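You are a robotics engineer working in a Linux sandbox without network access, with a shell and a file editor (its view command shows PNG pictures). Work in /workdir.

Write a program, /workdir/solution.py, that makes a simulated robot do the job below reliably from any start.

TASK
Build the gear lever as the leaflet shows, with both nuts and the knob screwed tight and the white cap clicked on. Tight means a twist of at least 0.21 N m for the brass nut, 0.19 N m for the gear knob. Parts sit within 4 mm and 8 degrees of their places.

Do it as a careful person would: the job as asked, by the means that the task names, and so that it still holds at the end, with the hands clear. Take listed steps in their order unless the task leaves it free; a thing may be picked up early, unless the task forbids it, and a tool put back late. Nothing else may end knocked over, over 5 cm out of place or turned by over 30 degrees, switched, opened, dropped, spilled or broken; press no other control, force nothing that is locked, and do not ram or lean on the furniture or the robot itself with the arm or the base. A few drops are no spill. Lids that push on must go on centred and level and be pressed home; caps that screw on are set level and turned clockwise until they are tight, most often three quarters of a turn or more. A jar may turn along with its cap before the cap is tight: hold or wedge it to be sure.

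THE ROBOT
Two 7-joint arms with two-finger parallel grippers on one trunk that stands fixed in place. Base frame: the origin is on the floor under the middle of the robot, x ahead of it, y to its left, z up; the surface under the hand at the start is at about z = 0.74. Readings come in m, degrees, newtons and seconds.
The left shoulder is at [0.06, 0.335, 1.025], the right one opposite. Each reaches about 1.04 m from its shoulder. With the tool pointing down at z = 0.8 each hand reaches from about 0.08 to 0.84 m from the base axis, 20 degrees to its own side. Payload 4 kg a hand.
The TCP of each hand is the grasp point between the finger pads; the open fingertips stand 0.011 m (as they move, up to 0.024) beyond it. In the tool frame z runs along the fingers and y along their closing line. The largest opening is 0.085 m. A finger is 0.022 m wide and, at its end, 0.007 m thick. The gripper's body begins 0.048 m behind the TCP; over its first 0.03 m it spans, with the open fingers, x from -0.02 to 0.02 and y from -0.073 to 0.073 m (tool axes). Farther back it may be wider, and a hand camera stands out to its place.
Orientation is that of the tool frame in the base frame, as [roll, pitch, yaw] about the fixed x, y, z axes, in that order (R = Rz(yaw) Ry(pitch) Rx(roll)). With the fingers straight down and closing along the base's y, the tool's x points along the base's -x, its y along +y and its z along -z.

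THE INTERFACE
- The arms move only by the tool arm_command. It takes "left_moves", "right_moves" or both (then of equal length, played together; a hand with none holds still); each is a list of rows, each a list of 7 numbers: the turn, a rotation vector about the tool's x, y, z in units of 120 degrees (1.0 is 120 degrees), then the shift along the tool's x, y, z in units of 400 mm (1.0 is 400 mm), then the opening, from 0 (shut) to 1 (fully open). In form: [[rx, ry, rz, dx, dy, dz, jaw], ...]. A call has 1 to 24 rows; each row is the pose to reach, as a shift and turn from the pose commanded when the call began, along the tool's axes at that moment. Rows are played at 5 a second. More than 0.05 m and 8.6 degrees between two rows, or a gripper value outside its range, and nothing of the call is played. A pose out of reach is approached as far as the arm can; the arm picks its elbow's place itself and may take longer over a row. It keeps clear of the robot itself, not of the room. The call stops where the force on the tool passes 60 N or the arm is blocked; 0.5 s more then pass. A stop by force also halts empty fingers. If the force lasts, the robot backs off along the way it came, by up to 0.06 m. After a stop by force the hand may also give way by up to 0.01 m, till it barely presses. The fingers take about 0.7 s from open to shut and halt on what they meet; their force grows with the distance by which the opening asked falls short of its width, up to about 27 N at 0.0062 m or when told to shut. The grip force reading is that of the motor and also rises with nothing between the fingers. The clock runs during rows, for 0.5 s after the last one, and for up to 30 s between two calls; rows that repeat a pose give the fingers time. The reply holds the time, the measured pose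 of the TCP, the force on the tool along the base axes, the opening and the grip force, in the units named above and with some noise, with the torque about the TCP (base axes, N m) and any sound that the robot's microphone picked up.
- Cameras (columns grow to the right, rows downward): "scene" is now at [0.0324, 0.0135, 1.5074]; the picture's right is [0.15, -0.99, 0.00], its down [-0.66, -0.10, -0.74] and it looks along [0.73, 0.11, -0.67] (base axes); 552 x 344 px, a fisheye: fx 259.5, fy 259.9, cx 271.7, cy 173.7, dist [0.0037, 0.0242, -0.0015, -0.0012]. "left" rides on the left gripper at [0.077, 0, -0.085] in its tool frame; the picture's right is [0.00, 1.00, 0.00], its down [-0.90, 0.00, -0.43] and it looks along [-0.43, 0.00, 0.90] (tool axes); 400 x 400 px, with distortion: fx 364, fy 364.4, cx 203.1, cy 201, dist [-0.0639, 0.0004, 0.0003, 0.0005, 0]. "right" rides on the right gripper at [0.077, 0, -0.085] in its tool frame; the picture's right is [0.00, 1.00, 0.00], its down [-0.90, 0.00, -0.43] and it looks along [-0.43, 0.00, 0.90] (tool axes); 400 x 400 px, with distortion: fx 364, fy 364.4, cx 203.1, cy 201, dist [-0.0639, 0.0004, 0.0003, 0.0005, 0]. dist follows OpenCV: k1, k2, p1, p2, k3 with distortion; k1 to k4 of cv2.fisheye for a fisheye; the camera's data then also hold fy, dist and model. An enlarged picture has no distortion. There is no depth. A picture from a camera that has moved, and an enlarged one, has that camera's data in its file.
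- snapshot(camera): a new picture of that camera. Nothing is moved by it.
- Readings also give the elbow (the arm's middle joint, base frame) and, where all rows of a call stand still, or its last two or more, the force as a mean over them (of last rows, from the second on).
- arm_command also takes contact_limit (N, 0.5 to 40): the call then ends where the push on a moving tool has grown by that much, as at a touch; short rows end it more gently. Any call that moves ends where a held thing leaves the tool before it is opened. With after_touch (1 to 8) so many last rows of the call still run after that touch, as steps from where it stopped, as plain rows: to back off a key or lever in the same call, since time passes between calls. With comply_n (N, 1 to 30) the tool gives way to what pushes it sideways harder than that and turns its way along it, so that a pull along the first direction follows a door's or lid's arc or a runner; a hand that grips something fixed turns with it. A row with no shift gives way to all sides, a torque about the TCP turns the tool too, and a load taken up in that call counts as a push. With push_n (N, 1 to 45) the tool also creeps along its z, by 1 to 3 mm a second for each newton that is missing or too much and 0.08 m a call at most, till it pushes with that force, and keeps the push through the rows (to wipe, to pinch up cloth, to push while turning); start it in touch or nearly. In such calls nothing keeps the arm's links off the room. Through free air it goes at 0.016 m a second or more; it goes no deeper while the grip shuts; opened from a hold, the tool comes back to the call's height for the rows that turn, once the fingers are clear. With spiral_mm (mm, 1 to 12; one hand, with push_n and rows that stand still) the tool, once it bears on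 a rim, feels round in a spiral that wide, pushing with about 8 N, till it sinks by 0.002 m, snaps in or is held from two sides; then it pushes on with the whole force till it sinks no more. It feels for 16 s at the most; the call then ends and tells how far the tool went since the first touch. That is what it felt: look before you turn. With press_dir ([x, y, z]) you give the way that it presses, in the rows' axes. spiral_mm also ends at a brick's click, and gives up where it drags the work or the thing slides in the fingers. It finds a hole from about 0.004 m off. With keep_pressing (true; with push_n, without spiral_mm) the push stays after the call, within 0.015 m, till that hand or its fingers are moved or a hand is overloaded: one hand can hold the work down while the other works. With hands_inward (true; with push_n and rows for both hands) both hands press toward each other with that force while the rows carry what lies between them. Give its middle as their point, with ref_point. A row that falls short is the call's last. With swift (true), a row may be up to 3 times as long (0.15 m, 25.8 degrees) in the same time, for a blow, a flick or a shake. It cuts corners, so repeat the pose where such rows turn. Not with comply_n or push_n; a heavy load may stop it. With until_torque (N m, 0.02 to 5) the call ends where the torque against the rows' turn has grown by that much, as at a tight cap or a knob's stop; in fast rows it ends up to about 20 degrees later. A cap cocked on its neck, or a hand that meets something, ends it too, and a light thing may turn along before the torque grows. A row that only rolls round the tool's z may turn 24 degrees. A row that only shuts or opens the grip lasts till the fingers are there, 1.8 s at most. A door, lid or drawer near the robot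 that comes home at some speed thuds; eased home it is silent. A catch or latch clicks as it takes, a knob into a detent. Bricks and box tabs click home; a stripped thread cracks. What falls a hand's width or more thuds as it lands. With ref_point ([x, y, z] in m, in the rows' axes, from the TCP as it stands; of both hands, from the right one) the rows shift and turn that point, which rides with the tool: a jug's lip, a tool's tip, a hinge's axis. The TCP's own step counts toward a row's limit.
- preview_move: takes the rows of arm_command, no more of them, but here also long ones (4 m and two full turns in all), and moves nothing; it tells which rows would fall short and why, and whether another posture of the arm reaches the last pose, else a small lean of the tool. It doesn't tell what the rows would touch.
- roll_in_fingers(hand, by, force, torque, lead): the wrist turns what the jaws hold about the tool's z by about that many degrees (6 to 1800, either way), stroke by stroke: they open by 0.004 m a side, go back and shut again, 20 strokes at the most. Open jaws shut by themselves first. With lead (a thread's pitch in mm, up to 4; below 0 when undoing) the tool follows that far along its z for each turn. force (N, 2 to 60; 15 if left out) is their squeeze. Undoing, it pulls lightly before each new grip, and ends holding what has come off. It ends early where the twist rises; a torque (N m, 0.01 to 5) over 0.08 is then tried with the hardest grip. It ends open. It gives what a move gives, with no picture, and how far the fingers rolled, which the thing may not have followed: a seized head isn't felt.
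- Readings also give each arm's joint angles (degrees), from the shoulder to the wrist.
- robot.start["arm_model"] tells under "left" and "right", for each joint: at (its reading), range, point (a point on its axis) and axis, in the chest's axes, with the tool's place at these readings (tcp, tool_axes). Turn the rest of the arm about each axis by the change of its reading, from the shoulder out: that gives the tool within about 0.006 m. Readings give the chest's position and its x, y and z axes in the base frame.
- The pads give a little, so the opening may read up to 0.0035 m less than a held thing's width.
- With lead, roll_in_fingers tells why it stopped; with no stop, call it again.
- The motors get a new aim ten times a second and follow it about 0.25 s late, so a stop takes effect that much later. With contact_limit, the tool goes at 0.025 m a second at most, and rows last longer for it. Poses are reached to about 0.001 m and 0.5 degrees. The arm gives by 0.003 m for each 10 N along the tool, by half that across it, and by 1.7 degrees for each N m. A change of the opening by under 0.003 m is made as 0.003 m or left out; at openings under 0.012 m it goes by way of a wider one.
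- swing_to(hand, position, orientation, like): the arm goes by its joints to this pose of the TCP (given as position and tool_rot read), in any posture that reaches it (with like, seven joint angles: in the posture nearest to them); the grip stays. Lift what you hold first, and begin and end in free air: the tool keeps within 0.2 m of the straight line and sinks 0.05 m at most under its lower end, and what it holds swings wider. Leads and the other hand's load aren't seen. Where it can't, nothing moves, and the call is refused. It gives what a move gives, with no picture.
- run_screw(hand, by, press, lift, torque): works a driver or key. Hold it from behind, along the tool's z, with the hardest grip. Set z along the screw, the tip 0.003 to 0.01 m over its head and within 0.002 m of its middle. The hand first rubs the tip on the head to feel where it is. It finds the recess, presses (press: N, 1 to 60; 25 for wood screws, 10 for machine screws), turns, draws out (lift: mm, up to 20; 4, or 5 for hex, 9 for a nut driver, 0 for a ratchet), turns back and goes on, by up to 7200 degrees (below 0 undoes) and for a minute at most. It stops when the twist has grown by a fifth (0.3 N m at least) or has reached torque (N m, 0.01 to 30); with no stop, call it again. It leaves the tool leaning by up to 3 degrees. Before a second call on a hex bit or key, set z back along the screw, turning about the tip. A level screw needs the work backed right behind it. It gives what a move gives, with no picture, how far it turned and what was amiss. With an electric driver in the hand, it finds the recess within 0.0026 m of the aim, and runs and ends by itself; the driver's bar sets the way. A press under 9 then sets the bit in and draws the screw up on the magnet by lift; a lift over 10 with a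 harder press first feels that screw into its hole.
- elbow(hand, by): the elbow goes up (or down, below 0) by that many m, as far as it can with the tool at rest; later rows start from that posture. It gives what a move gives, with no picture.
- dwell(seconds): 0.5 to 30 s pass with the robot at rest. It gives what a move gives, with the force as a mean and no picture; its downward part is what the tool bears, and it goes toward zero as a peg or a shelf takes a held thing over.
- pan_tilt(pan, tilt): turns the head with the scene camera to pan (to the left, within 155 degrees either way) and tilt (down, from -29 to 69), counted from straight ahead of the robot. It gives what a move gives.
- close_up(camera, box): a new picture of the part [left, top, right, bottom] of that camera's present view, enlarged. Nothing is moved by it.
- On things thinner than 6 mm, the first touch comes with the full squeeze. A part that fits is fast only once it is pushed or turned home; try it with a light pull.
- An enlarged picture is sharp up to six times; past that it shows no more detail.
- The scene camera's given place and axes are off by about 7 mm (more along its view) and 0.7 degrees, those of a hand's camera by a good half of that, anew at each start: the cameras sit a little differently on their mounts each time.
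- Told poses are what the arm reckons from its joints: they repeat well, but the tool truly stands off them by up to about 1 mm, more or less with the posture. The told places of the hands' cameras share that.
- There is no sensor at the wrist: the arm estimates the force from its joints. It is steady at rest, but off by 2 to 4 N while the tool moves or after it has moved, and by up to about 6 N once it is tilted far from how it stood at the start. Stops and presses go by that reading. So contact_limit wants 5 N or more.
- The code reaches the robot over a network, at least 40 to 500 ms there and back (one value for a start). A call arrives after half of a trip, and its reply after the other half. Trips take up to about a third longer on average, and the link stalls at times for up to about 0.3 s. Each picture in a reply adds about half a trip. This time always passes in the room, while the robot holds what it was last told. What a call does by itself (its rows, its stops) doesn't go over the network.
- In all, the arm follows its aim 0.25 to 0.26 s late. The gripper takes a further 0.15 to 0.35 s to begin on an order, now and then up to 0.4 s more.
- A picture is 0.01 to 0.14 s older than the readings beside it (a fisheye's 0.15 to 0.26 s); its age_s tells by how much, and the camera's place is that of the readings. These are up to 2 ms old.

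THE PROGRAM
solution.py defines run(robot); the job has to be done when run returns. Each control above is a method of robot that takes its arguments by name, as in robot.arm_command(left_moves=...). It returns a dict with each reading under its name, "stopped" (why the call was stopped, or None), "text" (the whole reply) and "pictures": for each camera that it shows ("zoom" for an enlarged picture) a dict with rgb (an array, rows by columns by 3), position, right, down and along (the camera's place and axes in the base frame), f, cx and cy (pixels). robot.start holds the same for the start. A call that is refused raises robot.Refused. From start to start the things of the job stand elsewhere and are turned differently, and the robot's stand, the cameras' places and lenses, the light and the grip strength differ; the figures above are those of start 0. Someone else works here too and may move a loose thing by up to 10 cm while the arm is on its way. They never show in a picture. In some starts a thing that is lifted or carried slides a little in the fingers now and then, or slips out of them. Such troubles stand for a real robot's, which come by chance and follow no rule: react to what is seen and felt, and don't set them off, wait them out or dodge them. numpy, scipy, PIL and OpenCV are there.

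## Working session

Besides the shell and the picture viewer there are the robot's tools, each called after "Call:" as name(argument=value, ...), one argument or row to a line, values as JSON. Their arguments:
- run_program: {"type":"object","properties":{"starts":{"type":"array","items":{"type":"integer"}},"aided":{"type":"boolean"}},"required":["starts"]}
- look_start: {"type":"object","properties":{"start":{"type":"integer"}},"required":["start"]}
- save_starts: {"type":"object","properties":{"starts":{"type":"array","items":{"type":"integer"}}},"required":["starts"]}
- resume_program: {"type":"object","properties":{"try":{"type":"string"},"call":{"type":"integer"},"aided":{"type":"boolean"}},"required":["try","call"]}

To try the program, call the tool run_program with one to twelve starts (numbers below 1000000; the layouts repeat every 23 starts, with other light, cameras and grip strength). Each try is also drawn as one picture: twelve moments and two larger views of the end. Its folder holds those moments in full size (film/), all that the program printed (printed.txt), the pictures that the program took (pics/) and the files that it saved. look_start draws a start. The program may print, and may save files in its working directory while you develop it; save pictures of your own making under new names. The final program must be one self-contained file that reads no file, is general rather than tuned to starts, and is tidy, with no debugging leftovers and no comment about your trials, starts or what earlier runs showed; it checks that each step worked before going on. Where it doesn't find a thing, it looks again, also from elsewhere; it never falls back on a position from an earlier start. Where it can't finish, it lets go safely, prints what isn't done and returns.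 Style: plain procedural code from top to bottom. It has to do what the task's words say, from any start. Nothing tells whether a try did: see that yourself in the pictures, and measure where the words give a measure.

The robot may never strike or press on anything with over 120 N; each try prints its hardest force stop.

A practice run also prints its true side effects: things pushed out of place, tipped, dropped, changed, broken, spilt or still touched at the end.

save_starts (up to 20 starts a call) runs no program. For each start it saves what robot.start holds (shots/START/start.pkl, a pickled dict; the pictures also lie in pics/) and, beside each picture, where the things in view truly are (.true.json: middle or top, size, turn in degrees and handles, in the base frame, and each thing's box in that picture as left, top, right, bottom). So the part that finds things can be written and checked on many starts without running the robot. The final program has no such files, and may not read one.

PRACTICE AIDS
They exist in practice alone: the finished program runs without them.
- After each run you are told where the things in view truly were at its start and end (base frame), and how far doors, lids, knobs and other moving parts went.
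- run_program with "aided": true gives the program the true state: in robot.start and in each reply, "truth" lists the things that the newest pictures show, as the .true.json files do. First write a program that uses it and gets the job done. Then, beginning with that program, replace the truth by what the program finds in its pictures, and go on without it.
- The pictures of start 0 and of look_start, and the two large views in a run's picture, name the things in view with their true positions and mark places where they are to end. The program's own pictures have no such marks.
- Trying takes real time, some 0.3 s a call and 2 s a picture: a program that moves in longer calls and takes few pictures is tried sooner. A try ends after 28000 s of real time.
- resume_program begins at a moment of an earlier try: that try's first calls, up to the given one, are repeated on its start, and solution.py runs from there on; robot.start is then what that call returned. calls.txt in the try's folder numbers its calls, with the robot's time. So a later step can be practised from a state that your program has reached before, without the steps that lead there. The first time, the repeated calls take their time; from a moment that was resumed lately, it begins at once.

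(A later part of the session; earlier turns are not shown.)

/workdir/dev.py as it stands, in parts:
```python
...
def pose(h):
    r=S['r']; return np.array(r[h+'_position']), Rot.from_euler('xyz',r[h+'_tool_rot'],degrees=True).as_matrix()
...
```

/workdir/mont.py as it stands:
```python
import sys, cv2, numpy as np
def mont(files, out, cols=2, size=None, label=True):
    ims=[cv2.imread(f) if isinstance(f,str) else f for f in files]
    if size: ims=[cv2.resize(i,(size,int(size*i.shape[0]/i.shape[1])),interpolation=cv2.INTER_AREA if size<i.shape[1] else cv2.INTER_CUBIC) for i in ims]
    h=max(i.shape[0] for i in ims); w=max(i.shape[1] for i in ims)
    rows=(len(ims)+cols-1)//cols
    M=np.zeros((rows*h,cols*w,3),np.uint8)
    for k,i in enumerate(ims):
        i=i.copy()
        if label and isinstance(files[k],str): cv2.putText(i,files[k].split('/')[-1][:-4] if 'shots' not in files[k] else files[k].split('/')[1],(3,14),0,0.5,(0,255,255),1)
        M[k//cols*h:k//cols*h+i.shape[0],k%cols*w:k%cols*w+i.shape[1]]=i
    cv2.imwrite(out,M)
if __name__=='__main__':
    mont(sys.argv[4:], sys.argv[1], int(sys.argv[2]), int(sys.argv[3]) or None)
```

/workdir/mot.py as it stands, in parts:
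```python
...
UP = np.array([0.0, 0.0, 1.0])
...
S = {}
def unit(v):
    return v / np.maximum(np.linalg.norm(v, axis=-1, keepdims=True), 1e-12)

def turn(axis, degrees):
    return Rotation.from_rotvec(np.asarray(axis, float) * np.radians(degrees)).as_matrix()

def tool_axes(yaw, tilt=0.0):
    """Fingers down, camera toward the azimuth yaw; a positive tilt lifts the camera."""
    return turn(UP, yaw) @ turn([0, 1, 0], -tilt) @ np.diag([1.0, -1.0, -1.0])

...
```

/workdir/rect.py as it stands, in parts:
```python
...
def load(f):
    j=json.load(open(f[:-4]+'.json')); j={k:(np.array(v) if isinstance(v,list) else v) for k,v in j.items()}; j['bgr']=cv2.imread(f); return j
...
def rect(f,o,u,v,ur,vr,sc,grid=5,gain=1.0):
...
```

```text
         31.3674718 ,   43.099883  , -121.0489831 ]), np.float64(0.0025000000000000005)) [0.6016, -0.1455, 0.9391] [-160.0, 3.4, -76.3] F[2.7, 1.0, 0.4] w0.0853 g0.0 q[11.6, 28.7, -9.2, 93.5, 4.9, 38.0, -99.1]
right -100.0 (array([  2.52663905,  33.2718542 , -39.72777514,  93.20598775,
        35.53041862,  44.56971432,  67.04611175]), np.float64(0.0025000000000000005)) [0.5706, -0.0745, 0.939] [160.7, 3.6, 122.9] F[2.3, 0.9, 0.1] w0.0853 g0.2 q[-6.2, 40.7, -56.9, 92.0, 50.7, 52.3, 57.4]
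right 0 (array([ 13.45429776,  51.17913906, -27.37953705,  47.43875724,
        21.97134108,  80.17103674, -10.28158611]), np.float64(0.0025000000000000005)) [0.665, -0.0765, 0.9526] [-179.8, -5.3, 23.2] F[1.7, 1.4, -0.9] w0.0853 g0.1 q[10.9, 52.4, -33.4, 48.0, 26.8, 80.0, -12.0]

start 10: the program ran to its end; ended at 108 s after 73 calls; force stops 0; side effects: none; picture: runs/006_start10/film.png
truly, at the start (base frame, m): lever housing middle [0.609, -0.025, 0.792], turned -168.0 degrees; gear lever middle [0.606, 0.209, 0.762], turned 29.0 degrees; cream ball seat middle [0.536, 0.164, 0.759], turned -90.0 degrees; blue ball seat middle [0.727, 0.325, 0.756], turned -95.0 degrees; rubber cushion middle [0.538, 0.287, 0.754], turned 10.0 degrees; cover plate middle [0.676, 0.202, 0.766], turned -90.0 degrees; cover spacer middle [0.624, 0.257, 0.768], turned 59.0 degrees; cover spacer middle [0.732, 0.175, 0.758], turned -104.0 degrees; lever boot middle [0.619, -0.198, 0.766], turned -89.0 degrees; reverse collar middle [0.555, -0.178, 0.758], turned -76.0 degrees; collar spring middle [0.671, -0.211, 0.759], turned 101.0 degrees; brass nut middle [0.611, -0.337, 0.757], turned -57.0 degrees; brass nut middle [0.525, -0.298, 0.757], turned -28.0 degrees; gear knob middle [0.801, -0.2, 0.76], turned 112.0 degrees; gate cap middle [0.698, -0.304, 0.755], turned -28.0 degrees; first yellow parts board middle [0.606, 0.24, 0.755], turned -90.0 degrees
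truly, at the end (base frame, m): lever housing middle [0.609, -0.025, 0.792], turned -168.0 degrees; gear lever middle [0.606, 0.209, 0.762], turned 29.0 degrees; cream ball seat middle [0.536, 0.164, 0.759], turned -90.0 degrees; blue ball seat middle [0.727, 0.325, 0.756], turned -95.0 degrees; rubber cushion middle [0.538, 0.287, 0.754], turned 10.0 degrees; cover plate middle [0.676, 0.202, 0.766], turned -90.0 degrees; lever boot middle [0.619, -0.198, 0.766], turned -89.0 degrees; reverse collar middle [0.555, -0.178, 0.758], turned -76.0 degrees; collar spring middle [0.671, -0.211, 0.759], turned 101.0 degrees; brass nut middle [0.611, -0.337, 0.757], turned -57.0 degrees; brass nut middle [0.525, -0.298, 0.757], turned -28.0 degrees; gear knob middle [0.801, -0.2, 0.76], turned 112.0 degrees; gate cap middle [0.698, -0.304, 0.755], turned -28.0 degrees; blue work t-shirt middle [0.654, 0.557, 0.788], its own corners (two of the hem, then the upper outer ends) [[0.67, 0.581, 0.811], [0.564, 0.531, 0.745], [0.64, 0.574, 0.745], [0.718, 0.439, 0.745]], the middle of its top edge [0.669, 0.511, 0.75], 13% lying open; folded work t-shirt middle [0.637, -0.594, 0.769], turned -89.0 degrees; wash basket middle [0.648, 0.55, 0.76], turned -90.0 degrees
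left 0 (array([  3.86356155,  31.36909741, -42.82414815, 105.20339085,
        60.69302425,  25.35719978, -52.98358205]), np.float64(0.0025000000000000005)) [0.5602, 0.0062, 0.9436] [179.8, -35.2, -33.2] F[-2.0, 2.5, -1.8] w0.0853 g0.1 q[20.8, 26.8, -16.3, 105.3, 28.1, 15.1, -24.9]
left -100.0 (array([   5.88934479,   35.54892889,  -37.41960191,   88.33879338,
         30.4099619 ,   44.89843737, -119.42763171]), np.float64(0.0025000000000000005)) [0.5797, 0.0406, 0.9389] [160.5, 3.1, 66.1] F[-1.4, 1.6, -1.4] w0.0853 g0.0 q[29.7, 31.0, 2.3, 88.6, -4.2, 40.8, -91.8]
left 100.0 (array([ 14.90734932,  35.54892889, -37.41960191,  88.33879338,
        34.32132303,  46.20311371,  69.35641568]), np.float64(0.0025000000000000005)) [0.5366, -0.024, 0.9387] [-160.1, 3.3, -132.9] F[1.0, 1.9, -0.2] w0.0853 g0.0 q[10.3, 38.6, -45.2, 88.2, 41.5, 48.2, 65.1]
left 0 (array([ 25.87580981,  55.45596124, -25.90591135,  37.76229904,
        21.80237812,  84.73813882,  -8.17468478]), np.float64(0.04664008533214719)) [0.6295, -0.0389, 0.9538] [180.0, -4.8, -33.0] F[0.5, 0.1, -0.4] w0.0853 g0.1 q[26.3, 55.3, -22.9, 38.0, 19.3, 84.2, -7.2]
right 0 (array([ -3.10747005,  29.20282709, -45.90284151, 110.02218035,
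        64.55638594,  24.55589161, -57.74925345]), np.float64(0.0380286715852825)) [0.5581, -0.0538, 0.9446] [179.8, -35.1, 29.3] F[1.2, -0.6, -0.2] w0.0853 g0.1 q[20.6, 23.3, -11.0, 110.2, 21.6, 12.5, -19.9]
right 100.0 (array([  -0.9670358 ,   33.03004062,  -39.99489778,   93.72130393,
         31.47002872,   42.91407354, -121.22206154]), np.float64(0.0025000000000000005)) [0.5748, -0.0879, 0.9377] [-160.2, 3.6, -69.8] F[-0.6, -0.1, -0.2] w0.0853 g0.0 q[29.2, 27.9, 7.9, 94.6, -9.9, 38.1, -86.6]
right -100.0 (array([  8.55466928,  33.03004062, -39.99489778,  93.72130393,
        35.66126266,  44.40267554,  66.79492816]), np.float64(0.0025000000000000005)) [0.5376, -0.0215, 0.9391] [160.4, 3.5, 128.8] F[-0.2, -0.5, -0.6] w0.0853 g0.0 q[7.6, 34.3, -41.1, 93.0, 37.1, 44.8, 66.5]
right 0 (array([ 19.50205988,  50.75923835, -27.54151082,  48.37749794,
        21.99384982,  79.73583588, -10.48837906]), np.float64(0.0025000000000000005)) [0.631, -0.013, 0.9539] [-179.9, -5.1, 29.4] F[-0.6, -0.6, -0.6] w0.0853 g0.1 q[22.6, 49.5, -16.9, 49.0, 13.3, 77.8, -6.0]

start 11: the program ran to its end; ended at 94 s after 73 calls; force stops 0; side effects: none; picture: runs/006_start11/film.png
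truly, at the start (base frame, m): lever housing middle [0.606, 0.023, 0.792], turned -12.0 degrees; gear lever middle [0.588, 0.399, 0.762], turned 92.0 degrees; cream ball seat middle [0.535, 0.178, 0.755], turned 156.0 degrees; blue ball seat middle [0.523, 0.308, 0.759], turned -92.0 degrees; rubber cushion middle [0.7, 0.321, 0.754], turned 46.0 degrees; cover plate middle [0.694, 0.192, 0.761], turned -48.0 degrees; cover spacer middle [0.587, 0.263, 0.768], turned -61.0 degrees; cover spacer middle [0.634, 0.356, 0.768], turned 147.0 degrees; lever boot middle [0.677, -0.122, 0.763], turned -79.0 degrees; reverse collar middle [0.615, -0.208, 0.758], turned 47.0 degrees; brass nut middle [0.536, -0.221, 0.757], turned 162.0 degrees; brass nut middle [0.673, -0.267, 0.757], turned 1.0 degrees; gear knob middle [0.795, -0.248, 0.76], turned 12.0 degrees; gate cap middle [0.613, -0.335, 0.755], turned -90.0 degrees; first yellow parts board middle [0.593, 0.305, 0.755], turned -93.0 degrees; folded work t-shirt middle [0.637, -0.544, 0.769], turned -89.0 degrees
truly, at the end (base frame, m): lever housing middle [0.606, 0.023, 0.792], turned -12.0 degrees; gear lever middle [0.588, 0.399, 0.762], turned 92.0 degrees; cream ball seat middle [0.535, 0.178, 0.755], turned 156.0 degrees; blue ball seat middle [0.523, 0.308, 0.759], turned -92.0 degrees; rubber cushion middle [0.7, 0.321, 0.754], turned 46.0 degrees; cover plate middle [0.694, 0.192, 0.761], turned -48.0 degrees; cover spacer middle [0.587, 0.263, 0.768], turned -61.0 degrees; lever boot middle [0.677, -0.122, 0.763], turned -79.0 degrees; reverse collar middle [0.615, -0.208, 0.758], turned 47.0 degrees; collar spring middle [0.698, -0.335, 0.759], turned -102.0 degrees; brass nut middle [0.536, -0.221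, 0.757], turned 162.0 degrees; brass nut middle [0.673, -0.267, 0.757], turned 1.0 degrees; gear knob middle [0.795, -0.248, 0.76], turned 12.0 degrees; gate cap middle [0.613, -0.335, 0.755], turned -90.0 degrees; folded work t-shirt middle [0.637, -0.544, 0.769], turned -89.0 degrees; blue work t-shirt middle [0.654, 0.607, 0.788], its own corners (two of the hem, then the upper outer ends) [[0.67, 0.631, 0.811], [0.564, 0.581, 0.745], [0.64, 0.624, 0.745], [0.718, 0.49, 0.745]], the middle of its top edge [0.669, 0.562, 0.75], 13% lying open
left 0 (array([ -9.23650608,  33.10806176, -56.88569702, 110.31639729,
        72.52213185,  30.9443435 , -63.43802757]), np.float64(0.03999999999999997)) [0.5544, 0.0516, 0.945] [-180.0, -34.9, -29.8] F[0.6, 1.4, 1.0] w0.0853 g0.0 q[17.1, 23.6, -15.8, 110.2, 27.5, 13.5, -24.7]
left -100.0 (array([  -0.87421437,   32.87700346,  -40.1663443 ,   94.04729838,
         31.53497846,   42.79700223, -121.33165093]), np.float64(0.0025000000000000005)) [0.5723, 0.0868, 0.9384] [160.0, 3.4, 69.6] F[1.3, -0.7, 1.4] w0.0853 g0.1 q[26.1, 27.6, 2.7, 94.9, -5.4, 37.5, -90.4]
left 100.0 (array([  8.68071561,  32.87700346, -40.1663443 ,  94.04729838,
        35.74427918,  44.29761434,  66.63538157]), np.float64(0.0025000000000000005)) [0.5351, 0.0196, 0.9394] [-160.3, 3.4, -129.1] F[0.2, 1.4, -0.1] w0.0853 g0.0 q[5.3, 35.6, -45.6, 93.2, 40.8, 46.3, 63.7]
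left 0 (array([ 19.64276482,  50.496106  , -27.64473663,  48.96475988,
        22.00845191,  79.46432077, -10.61799488]), np.float64(0.0025000000000000005)) [0.6272, 0.0106, 0.9522] [179.9, -5.0, -29.5] F[0.5, 1.2, 0.5] w0.0853 g0.0 q[20.8, 50.0, -22.7, 49.5, 18.0, 78.1, -8.6]
right 0 (array([  3.44287754,  31.06410545, -43.22652245, 105.8817001 ,
        61.23252234,  25.23396771, -53.64640604]), np.float64(0.0025000000000000005)) [0.5571, -0.0092, 0.9447] [-179.8, -35.0, 33.0] F[0.6, 0.2, 0.9] w0.0853 g0.0 q[16.8, 27.1, -21.8, 105.7, 36.5, 16.5, -32.5]
right 100.0 (array([   5.48081957,   35.19292001,  -37.7575168 ,   89.10165358,
         30.55832765,   44.61149007, -119.67981108]), np.float64(0.0025000000000000005)) [0.576, -0.0425, 0.9391] [-160.1, 3.5, -65.9] F[-1.6, 0.8, 0.5] w0.0853 g0.1 q[24.5, 30.6, -5.4, 89.7, 1.6, 39.7, -96.3]
right -100.0 (array([ 14.56539633,  35.19292001, -37.7575168 ,  89.10165358,
        34.50733415,  45.94067662,  69.00176479]), np.float64(0.0025000000000000005)) [0.5348, 0.0223, 0.9385] [160.6, 3.5, 132.7] F[-0.6, 0.0, -0.9] w0.0853 g0.1 q[7.2, 41.2, -52.3, 88.0, 47.7, 52.0, 60.6]
right 0 (array([ 25.49748893,  54.73950891, -26.13195632,  39.39824191,
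        21.82253866,  83.95597017,  -8.52814543]), np.float64(0.011931490097202466)) [0.6271, 0.0369, 0.9541] [-180.0, -5.0, 33.1] F[-1.5, 1.1, -0.7] w0.0853 g0.0 q[24.1, 55.3, -29.6, 39.9, 24.8, 83.7, -9.5]
```

```bash
cd /workdir; ls -la --time-style=full-iso runs/*/log.pkl
```

```text
-rw-r--r-- 1 agent agent 25543033 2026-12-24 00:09:58.351154101 +0000 runs/006_start0/log.pkl
-rw-r--r-- 1 agent agent 25543853 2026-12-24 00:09:44.431153514 +0000 runs/006_start1/log.pkl
-rw-r--r-- 1 agent agent 25545864 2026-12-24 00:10:00.115154175 +0000 runs/006_start10/log.pkl
-rw-r--r-- 1 agent agent 25540732 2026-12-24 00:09:08.679152006 +0000 runs/006_start11/log.pkl
-rw-r--r-- 1 agent agent 25541266 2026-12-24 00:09:36.595153183 +0000 runs/006_start2/log.pkl
-rw-r--r-- 1 agent agent 25543605 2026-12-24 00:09:26.227152746 +0000 runs/006_start3/log.pkl
-rw-r--r-- 1 agent agent 25543193 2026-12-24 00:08:37.691150699 +0000 runs/006_start4/log.pkl
-rw-r--r-- 1 agent agent 25543171 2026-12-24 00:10:09.003154550 +0000 runs/006_start5/log.pkl
-rw-r--r-- 1 agent agent 25543277 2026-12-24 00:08:58.719151586 +0000 runs/006_start6/log.pkl
-rw-r--r-- 1 agent agent 25545612 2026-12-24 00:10:51.151156328 +0000 runs/006_start7/log.pkl
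-rw-r--r-- 1 agent agent 25539339 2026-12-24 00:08:50.083151221 +0000 runs/006_start8/log.pkl
-rw-r--r-- 1 agent agent 25544012 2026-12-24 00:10:00.735154201 +0000 runs/006_start9/log.pkl
```

```bash
cd /workdir
cat > ds.py <<'EOF'
import pickle,glob,numpy as np,cv2
def log(s): return pickle.load(open(glob.glob(f'/workdir/runs/*_start{s}/log.pkl')[0],'rb'))
def stitch(quads):
    f=quads[0]['f']; out=np.zeros((800,800,3),np.uint8)
    for q in quads:
        k=f/q['f']; M=np.array([[k,0,400-k*q['cx']],[0,k,400-k*q['cy']]])
        cv2.warpAffine(q['rgb'],M,(800,800),out,borderMode=cv2.BORDER_TRANSPARENT)
    return out
def alltruth(L):
    T={}
    for p in L:
        for t in p['truth'] or []: T[(t['name'],tuple(t['centre']))]=t
    return list(T.values())
EOF
python3 - <<'EOF'
from ds import *
from mont import mont
L=log(1)
for p in L[:5]: print(p['tag'],p['f'],p['cx'],p['cy'],p['rgb'].shape,p['position'],p['along'])
ims=[]
for s in (1,3,7):
    L=log(s); Q=[p for p in L if p['tag']=='quad']
    ims+=[stitch(Q[4*i:4*i+4])[::-1,::-1,::-1][::-1,::-1].copy() for i in (1,4)]
mont([ims[i] for i in (0,2,4,1,3,5)],'/tmp/m.png',3,650)
EOF
```

```text
wide 364.0 203.1 201.0 (400, 400, 3) [0.6593 0.4491 1.1999] [ 1.e-03  9.e-04 -1.e+00]
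quad 682.3 398.3 393.9 (400, 400, 3) [0.6592 0.449  1.1999] [ 1.e-03  9.e-04 -1.e+00]
quad 685.3 13.6 394.3 (400, 400, 3) [0.6592 0.4491 1.2   ] [ 1.1e-03  9.0e-04 -1.0e+00]
quad 683.4 398.3 10.0 (400, 400, 3) [0.6592 0.449  1.2   ] [ 1.1e-03  9.0e-04 -1.0e+00]
quad 686.1 13.6 9.7 (400, 400, 3) [0.6592 0.4491 1.2   ] [ 1.1e-03  9.0e-04 -1.0e+00]
```

View /tmp/m.png

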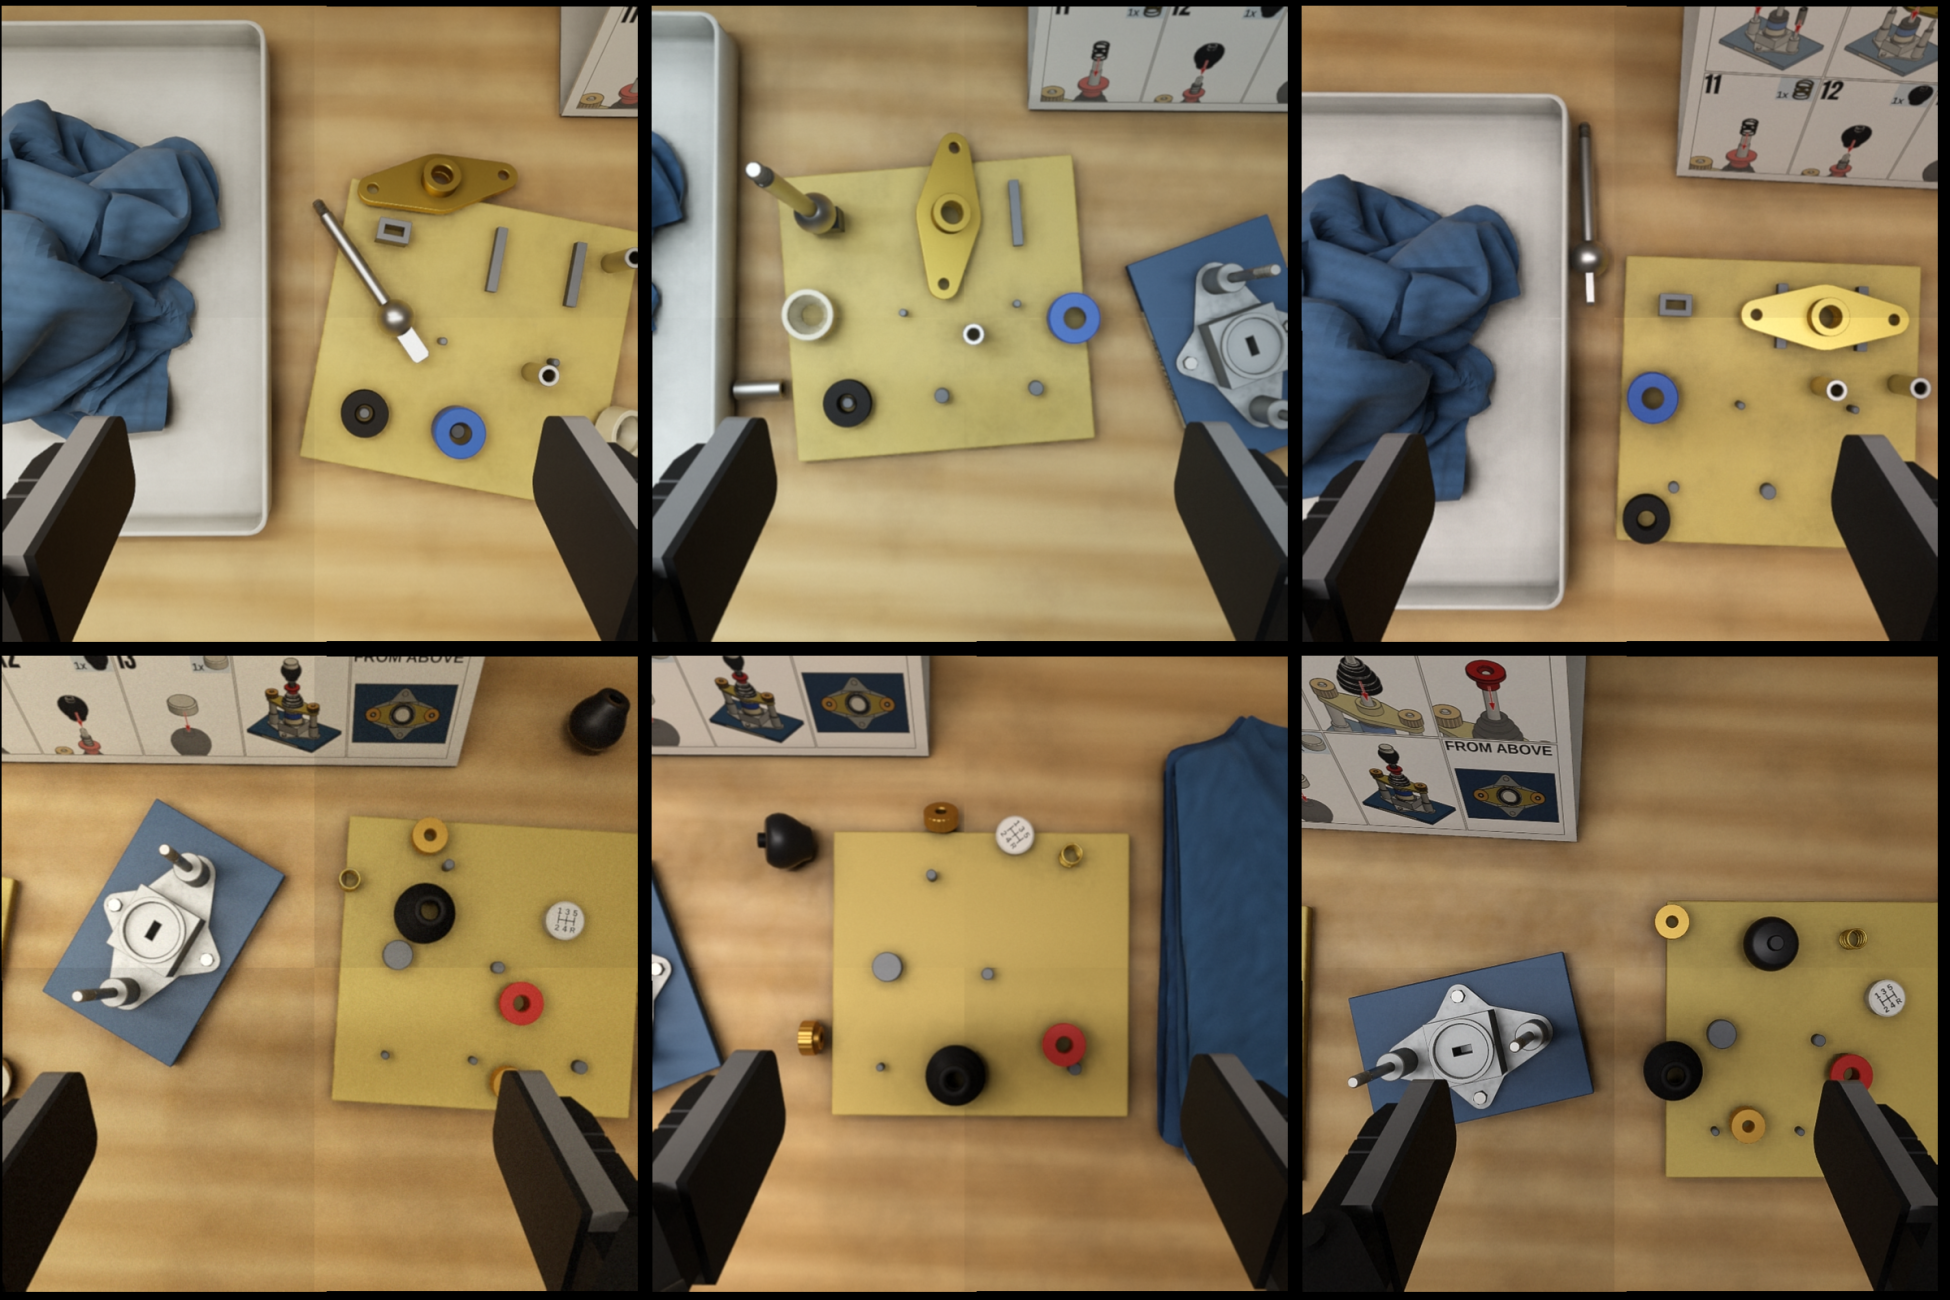

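```bash
cd /workdir && cat > geo.py <<'EOF'
import cv2
import numpy as np
from scipy.spatial.transform import Rotation
from mot import *


def distance_table(polygon):
    """A lookup table of the signed distance to a polygon (negative inside)."""
    low, high = polygon.min(0) - 0.003, polygon.max(0) + 0.003
    cell = max(0.0002, (high - low).max() / 500)
    mask = np.zeros(np.ceil((high - low) / cell).astype(int)[::-1] + 1, np.uint8)
    cv2.fillPoly(mask, [np.round((polygon - low) / cell * 16).astype(np.int32)], 1, shift=4)
    table = cv2.distanceTransform(1 - mask, cv2.DIST_L2, 5) - cv2.distanceTransform(mask, cv2.DIST_L2, 5) + mask
    return low, cell, table * cell


def counterclockwise(points):
    x, y = points.T
    return points if x @ np.roll(y, -1) > y @ np.roll(x, -1) else points[::-1]


def along_edge(a, b, spacing):
    n = max(1, int(round(np.linalg.norm(b - a) / spacing)))
    return a + (b - a) * ((np.arange(n) + 0.5) / n)[:, None]


def lathe(profile, at=(0, 0), spacing=1.2):
    """A solid of revolution from its closed (radius, height) outline in mm."""
    outline = counterclockwise(np.array(profile, float) / 1000)
    at = np.array([*at, 0]) / 1000
    run = unit(np.roll(outline, -1, 0) - outline)
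    normal = np.c_[run[:, 1], -run[:, 0]]
    edges, flanks = [], []
    for i, (r, z) in enumerate(outline):
        following = outline[(i + 1) % len(outline)]
        if r > 0:
            n = int(max(16, 2000 * np.pi * r / spacing))
            angle = np.arange(n) * 2 * np.pi / n
            out = np.c_[np.cos(angle), np.sin(angle), 0 * angle]
            edges.append(np.stack([at + out * r + UP * z, np.cross(UP, out)] + [out * normal[k, 0] + UP * normal[k, 1] for k in (i - 1, i)], 1))
        if max(r, following[0]) > 0 and abs(normal[i, 0]) > 1e-3:
            flanks += [[*point, *normal[i]] for point in along_edge(outline[i], following, spacing / 1000)]
    mirrored = np.where(outline[:, :1] > 0, outline, outline - [0.003, 0])
    return {'at': at, 'edges': np.concatenate(edges), 'flanks': np.array(flanks), 'table': distance_table(mirrored)}


def prism(corners, foot, top, spacing=1.2):
    """An upright solid from its ground plan and two heights in mm."""
    outline = counterclockwise(np.array(corners, float) / 1000)
    foot, top = foot / 1000, top / 1000
    plan = np.c_[outline, np.zeros(len(outline))]
    run = unit(np.roll(plan, -1, 0) - plan)
    normal = np.cross(run, UP)
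    edges = []
    for i, a in enumerate(plan):
        b = plan[(i + 1) % len(plan)]
        for start, end, faces in ((a + UP * top, b + UP * top, (UP, normal[i])), (a + UP * foot, b + UP * foot, (-UP, normal[i])),
                                  (a + UP * foot, a + UP * top, (normal[i - 1], normal[i]))):
            edges += [[point, unit(end - start), *faces] for point in along_edge(start, end, spacing / 1000)]
    return {'span': (foot, top), 'edges': np.array(edges), 'table': distance_table(outline)}


def box(x, y, z, spacing=1.2):
    return prism([(x[0], y[0]), (x[1], y[0]), (x[1], y[1]), (x[0], y[1])], *z, spacing)


def depth(solids, points):
    """Roughly the signed distance of points from a set of solids; exact near and inside them."""
    result = np.full(points.shape[:-1], np.inf)
    for solid in solids:
        low, cell, table = solid['table']
        if 'span' in solid:
            a, b = points[..., 0], points[..., 1]
        else:
            a, b = np.hypot(points[..., 0] - solid['at'][0], points[..., 1] - solid['at'][1]), points[..., 2]
        d = table[np.clip((b - low[1]) / cell + 0.5, 0, table.shape[0] - 1).astype(int), np.clip((a - low[0]) / cell + 0.5, 0, table.shape[1] - 1).astype(int)]
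        if 'span' in solid:
            d = np.maximum(d, np.maximum(solid['span'][0] - points[..., 2], points[..., 2] - solid['span'][1]))
        result = np.minimum(result, d)
    return result


RAY_STEPS = np.cumsum(np.minimum(0.0006 * 1.15 ** np.arange(44), 0.005))


def contours(solids, eye, thin=1):
    """The visible edges as seen from eye: points, their directions, and whether they lie on an outline."""
    points, runs, rims = [], [], []
    for solid in solids:
        edges = solid['edges'][::thin]
        sight = eye - edges[:, 0]
        first, second = (sight * edges[:, 2]).sum(1) > 0, (sight * edges[:, 3]).sum(1) > 0
        sharp = (edges[:, 2] * edges[:, 3]).sum(1) < 0.78
        keep = (first != second) | (first & second & sharp)
        points.append(edges[keep, 0])
        runs.append(edges[keep, 1])
        rims.append((first != second)[keep])
        if 'flanks' in solid:
            r, z, nr, nz = solid['flanks'][::thin].T
            e = eye - solid['at']
            cosine = (nr * r - nz * (e[2] - z)) / (nr * max(np.hypot(e[0], e[1]), 1e-9))
            keep = (np.abs(cosine) < 1) & (nr > 0)
            for way in (-1, 1):
                angle = np.arctan2(e[1], e[0]) + way * np.arccos(cosine[keep])
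                out = np.c_[np.cos(angle), np.sin(angle), 0 * angle]
                points.append(solid['at'] + out * r[keep, None] + UP * z[keep, None])
                runs.append(UP * nr[keep, None] - out * nz[keep, None])
                rims.append(np.ones(keep.sum(), bool))
    points, runs, rims = np.concatenate(points), np.concatenate(runs), np.concatenate(rims)
    sight = unit(eye - points)
    clear = depth(solids, points[:, None] + sight[:, None] * RAY_STEPS[::thin, None]).min(1) > -0.0002
    clear &= np.abs((sight * runs).sum(1)) < 0.95
    return points[clear], runs[clear], rims[clear]


def make_view(picture, hand):
    """A picture without distortion, with the gradients of its colours."""
    rgb = picture['rgb']
    f, centre = picture['f'], np.array([picture['cx'], picture['cy']])
    if 'dist' in picture:
        K = np.array([[f, 0, centre[0]], [0, picture['fy'], centre[1]], [0, 0, 1]])
        rgb = cv2.undistort(rgb, K, np.asarray(picture['dist']), None, K * [[1], [1], [1]] + np.diag([0, f - picture['fy'], 0]))
    axes = np.array([picture['right'], picture['down'], picture['along']]).T
    return {'hand': hand, 'rgb': rgb, 'f': f, 'centre': centre, 'told': (np.array(picture['position']), Rotation.from_matrix(axes).as_matrix())}


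def camera(view):
    """Place and axes of a view's camera, corrected by the calibration of its mount."""
    position, axes = view['told']
    fix = S['mount'][view['hand']]
    return position + axes @ fix[:3], axes @ Rotation.from_rotvec(fix[3:]).as_matrix()


def project(view, points):
    position, axes = camera(view)
    local = (points - position) @ axes
    return view['centre'] + view['f'] * local[..., :2] / np.maximum(local[..., 2:], 1e-3)


def sample(image, pixels):
    flat = pixels.reshape(-1, pixels.shape[-2], 2).astype(np.float32)
    return cv2.remap(image, flat, None, cv2.INTER_LINEAR).reshape(pixels.shape[:-1] + image.shape[2:])


def gradients(view):
    if 'slopes' not in view:
        smooth = cv2.GaussianBlur(np.log(cv2.GaussianBlur(view['rgb'].astype(np.float32), (0, 0), 0.7) + 45), (0, 0), 0.7)
        view['slopes'] = [cv2.Sobel(smooth, cv2.CV_32F, 1 - k, k, scale=0.125) for k in (0, 1)]
    return view['slopes']


def edge_matches(view, solids, pose, reach, hidden=None, thin=1):
    """Pairs each visible contour point with the nearest picture edge across it.

    Gives the points, the gradient of their offset by a shift, that offset in m, and the trust in the pair."""
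    p, R = pose
    position, axes = camera(view)
    points, runs, rims = contours(solids, (position - p) @ R, thin)
    points, runs = points @ R.T + p, runs @ R.T
    pixels = project(view, points)
    keep = ((pixels > 3) & (pixels < np.array(view['rgb'].shape[1::-1]) - 4)).all(1)
    if hidden is not None:
        keep[keep] = ~hidden(position, points[keep])
    points, runs, rims, pixels = points[keep], runs[keep], rims[keep], pixels[keep]
    if len(points) < 5:
        return points[:0], points[:0], np.zeros(0), np.zeros(0), rims[:0]
    across = unit(np.cross(runs, points - position))
    normal = unit((across @ axes)[:, :2])
    scale = ((project(view, points + 1e-4 * across) - pixels) * normal).sum(1) / 1e-4
    width = max(reach * np.median(scale), 0.8)
    steps = np.arange(-np.ceil(2.5 * width) - 1, np.ceil(2.5 * width) + 2)
    along = pixels[:, None] + steps[:, None] * normal[:, None]
    gx, gy = (sample(g, along) for g in gradients(view))
    nx, ny = normal[:, 0, None, None], normal[:, 1, None, None]
    strong = np.sqrt(((gx * nx + gy * ny) ** 2).sum(2))
    aslant = ((gx * ny - gy * nx) ** 2).sum(2)[:, 1:-1]
    before, here, after = strong[:, :-2], strong[:, 1:-1], strong[:, 2:]
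    peak = (here > before) & (here >= after)
    where = steps[1:-1] + np.where(peak, 0.5 * (before - after) / np.minimum(before - 2 * here + after, -1e-9), 0)
    trust = peak * here ** 2 / (here ** 2 + 6 * aslant + 0.025 ** 2) * np.exp(-0.5 * (where / width) ** 2)
    best = np.arange(len(points)), trust.argmax(1)
    return points, across, where[best] / scale, trust[best], rims


def fit(solids, pose, views, loose, frame=np.eye(3), reaches=(2, 1.5, 1, 1, 0.6, 0.6, 0.35, 0.35, 0.25, 0.25), hidden=None, mount=None):
    """Moves a shape till its contours lie on the edges in the views; gives the pose and how well they agree.

    loose: how far (mm, degrees) it may be from the pose given, along and about the axes of frame.
    mount: a hand whose camera mount is to be corrected along with it."""
    p, R = pose
    spread = np.r_[np.array(loose[:3]) / 1000, np.radians(loose[3:]), [0.005] * 3, [0.008] * 3]
    both = np.kron(np.diag([1.0, 1.0, 0, 0]), frame.T) + np.diag([0.0] * 6 + [1.0] * 6)
    stiff = both.T @ np.diag(spread ** -2.0) @ both
    for reach in reaches:
        gone = np.r_[p - pose[0], Rotation.from_matrix(R @ pose[1].T).as_rotvec(), S['mount'][mount] if mount else np.zeros(6)]
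        H, g, agree = stiff.copy(), -stiff @ gone, []
        for view in views:
            points, across, offset, trust, rims = edge_matches(view, solids, (p, R), reach / 1000, hidden, 2 if reach > 0.8 else 1)
            J = np.c_[across, np.cross(points - p, across), np.zeros((len(points), 6))]
            if view['hand'] == mount:
                position, axes = camera(view)
                J[:, 6:] = -np.c_[across @ axes, np.cross(points - position, across) @ axes]
            weight = trust / (0.0005 + reach / 1000) ** 2
            H += J.T @ (J * weight[:, None])
            g += J.T @ (weight * offset)
            agree.append(np.c_[trust, rims])
        step = np.linalg.solve(H, g)
        p, R = p + step[:3], Rotation.from_rotvec(step[3:6]).as_matrix() @ R
        if mount:
            S['mount'][mount] = S['mount'][mount] + step[6:]
    trust, rims = np.concatenate(agree).T
    weight = 0.4 + 0.6 * rims
    return (p, R), float(trust @ weight / (weight.sum() + 10))
EOF
cat > viz.py <<'EOF'
from geo import *
def draw(view,solids,pose,img=None,sc=1,col=(0,255,0),hidden=None):
    if img is None: img=cv2.resize(view['rgb'][:,:,::-1],None,fx=sc,fy=sc,interpolation=cv2.INTER_CUBIC).copy()
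    p,R=pose; pos,ax=camera(view)
    pts,_,rim=contours(solids,(pos-p)@R); pts=pts@R.T+p
    if hidden is not None:
        k=~hidden(pos,pts); pts,rim=pts[k],rim[k]
    for (u,v),r in zip((project(view,pts)+0.5)*sc-0.5,rim):
        if abs(u)<3000 and abs(v)<3000: cv2.circle(img,(int(round(u)),int(round(v))),0 if sc<2 else 1,col if r else (255,0,255),-1)
    return img
def crop(view,P,size,out=200):
    "pinhole sub-view around P"
    u=project(view,np.array([P]))[0]; pos,ax=camera(view); s=view['f']*size/((np.array(P)-pos)@ax[:,2]); k=out/s
    M=np.array([[k,0,out/2-k*u[0]],[0,k,out/2-k*u[1]]])
    v={kk:vv for kk,vv in view.items() if kk in('hand','told')}
    v.update(rgb=cv2.warpAffine(view['rgb'],M,(out,out),flags=cv2.INTER_CUBIC),f=view['f']*k,centre=k*view['centre']+M[:,2]); return v
EOF
cat > /tmp/a.py <<'EOF'
import sys; sys.path.insert(0,'/workdir')
from rect import *
from mot import *
from mont import mont
d='runs/005_start7/pics/'
R=turn(UP,103); 
ims=[rect(d+'008_zoom.png',[0.602,-0.124,0.776],R[:,0],R[:,1],(-75,75),(-50,50),6,5)]
ims+=[rect(d+'018_zoom.png',[0.602,-0.124,0.74],R[:,0],UP,(-75,75),(-5,110),6,5)]
ims+=[rect('runs/003_start0/pics/019_zoom.png',[0.677,0.21,0.763],turn(UP,-97)[:,0],turn(UP,-97)[:,1],(-75,75),(-40,40),6,5)]
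ims+=[rect('runs/004_start5/pics/090_zoom.png',[0.45,0.03,1.0],[1,0,0],-tool_axes(-90,45)[:,2],(-75,75),(-40,40),6,5)]
mont(ims,'/tmp/m.png',2)
EOF
python3 /tmp/a.py
```

```text
(no output)
```

View /tmp/m.png

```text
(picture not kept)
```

```bash
cd /workdir
cat > shapes.py <<'EOF'
from geo import *

def hull_of_circles(circles):
    angle = np.radians(np.arange(0, 360, 10))
    points = np.concatenate([np.c_[x + r * np.cos(angle), y + r * np.sin(angle)] for x, y, r in circles])
    return cv2.convexHull(points.astype(np.float32))[:, 0].astype(float)

HP=dict(base=10,flange=14,block=40,ring=43,ro=24.5,ri=20.6,half=25,stud=54,boss=48,rb=11,rs=4,top=104,sx=7.4,sy=3.4,re=14,rm=28,by=38,rby=9)
def housing(P=HP):
    g=type('g',(),P)
    s=[box((-90,90),(-60,60),(0,g.base),3),
       prism(hull_of_circles([(-g.stud,0,g.re),(g.stud,0,g.re),(0,0,g.rm)]),g.base,g.flange,2),
       box((-g.half,g.half),(-g.half,g.half),(g.flange,g.block)),
       lathe([(g.ri,g.block),(g.ro,g.block),(g.ro,g.ring),(g.ri,g.ring)]),
       box((-g.sx,g.sx),(-g.sy,g.sy),(g.block-1,g.block+0.01),0.6)]
    for x in (-g.stud,g.stud):
        s.append(lathe([(0,g.flange),(g.rb,g.flange),(g.rb,g.boss),(g.rs,g.boss),(g.rs,g.top-0.8),(g.rs-0.8,g.top),(0,g.top)],(x,0)))
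    return s
EOF
cat > /tmp/a.py <<'EOF'
import sys,time; sys.path.insert(0,'/workdir')
from shapes import *; from viz import *; from ds import *; from mont import mont
H=housing(); ims=[]
for s in (0,3):
    L=log(s); t=[t for t in alltruth(L) if t['name']=='lever housing'][0]
    S['mount']={'left':np.zeros(6),'right':np.zeros(6)}
    h='left'
    V=[make_view(p,h) for p in L if p['tag']=='housing' and p['hand']==h]
    pose=(np.array([*t['centre'][:2],0.74]),turn(UP,t['yaw'])); t0=time.time()
    pose,sc=fit(H,pose,V,(10,10,0.1,0.01,0.01,5),reaches=(4,3,3,2,2,1.5,1,1,.6,.6,.4,.4),mount=h)
    print(pose[0],sc,S['mount'][h].round(4),time.time()-t0)
    ims+=[draw(v,H,pose,sc=2) for v in V[:2]]
mont(ims,'/tmp/m.png',2)
EOF
python3 /tmp/a.py
```

```text
[ 0.6446596  -0.00795412  0.74005589] 0.48522936896055113 [-0.0007  0.0014  0.0036  0.0048 -0.0016 -0.0028] 0.3210899829864502
[0.64732917 0.04092282 0.74007164] 0.43029496414197577 [-0.0005  0.0028  0.0053  0.0079  0.0022 -0.0108] 0.3219950199127197
```

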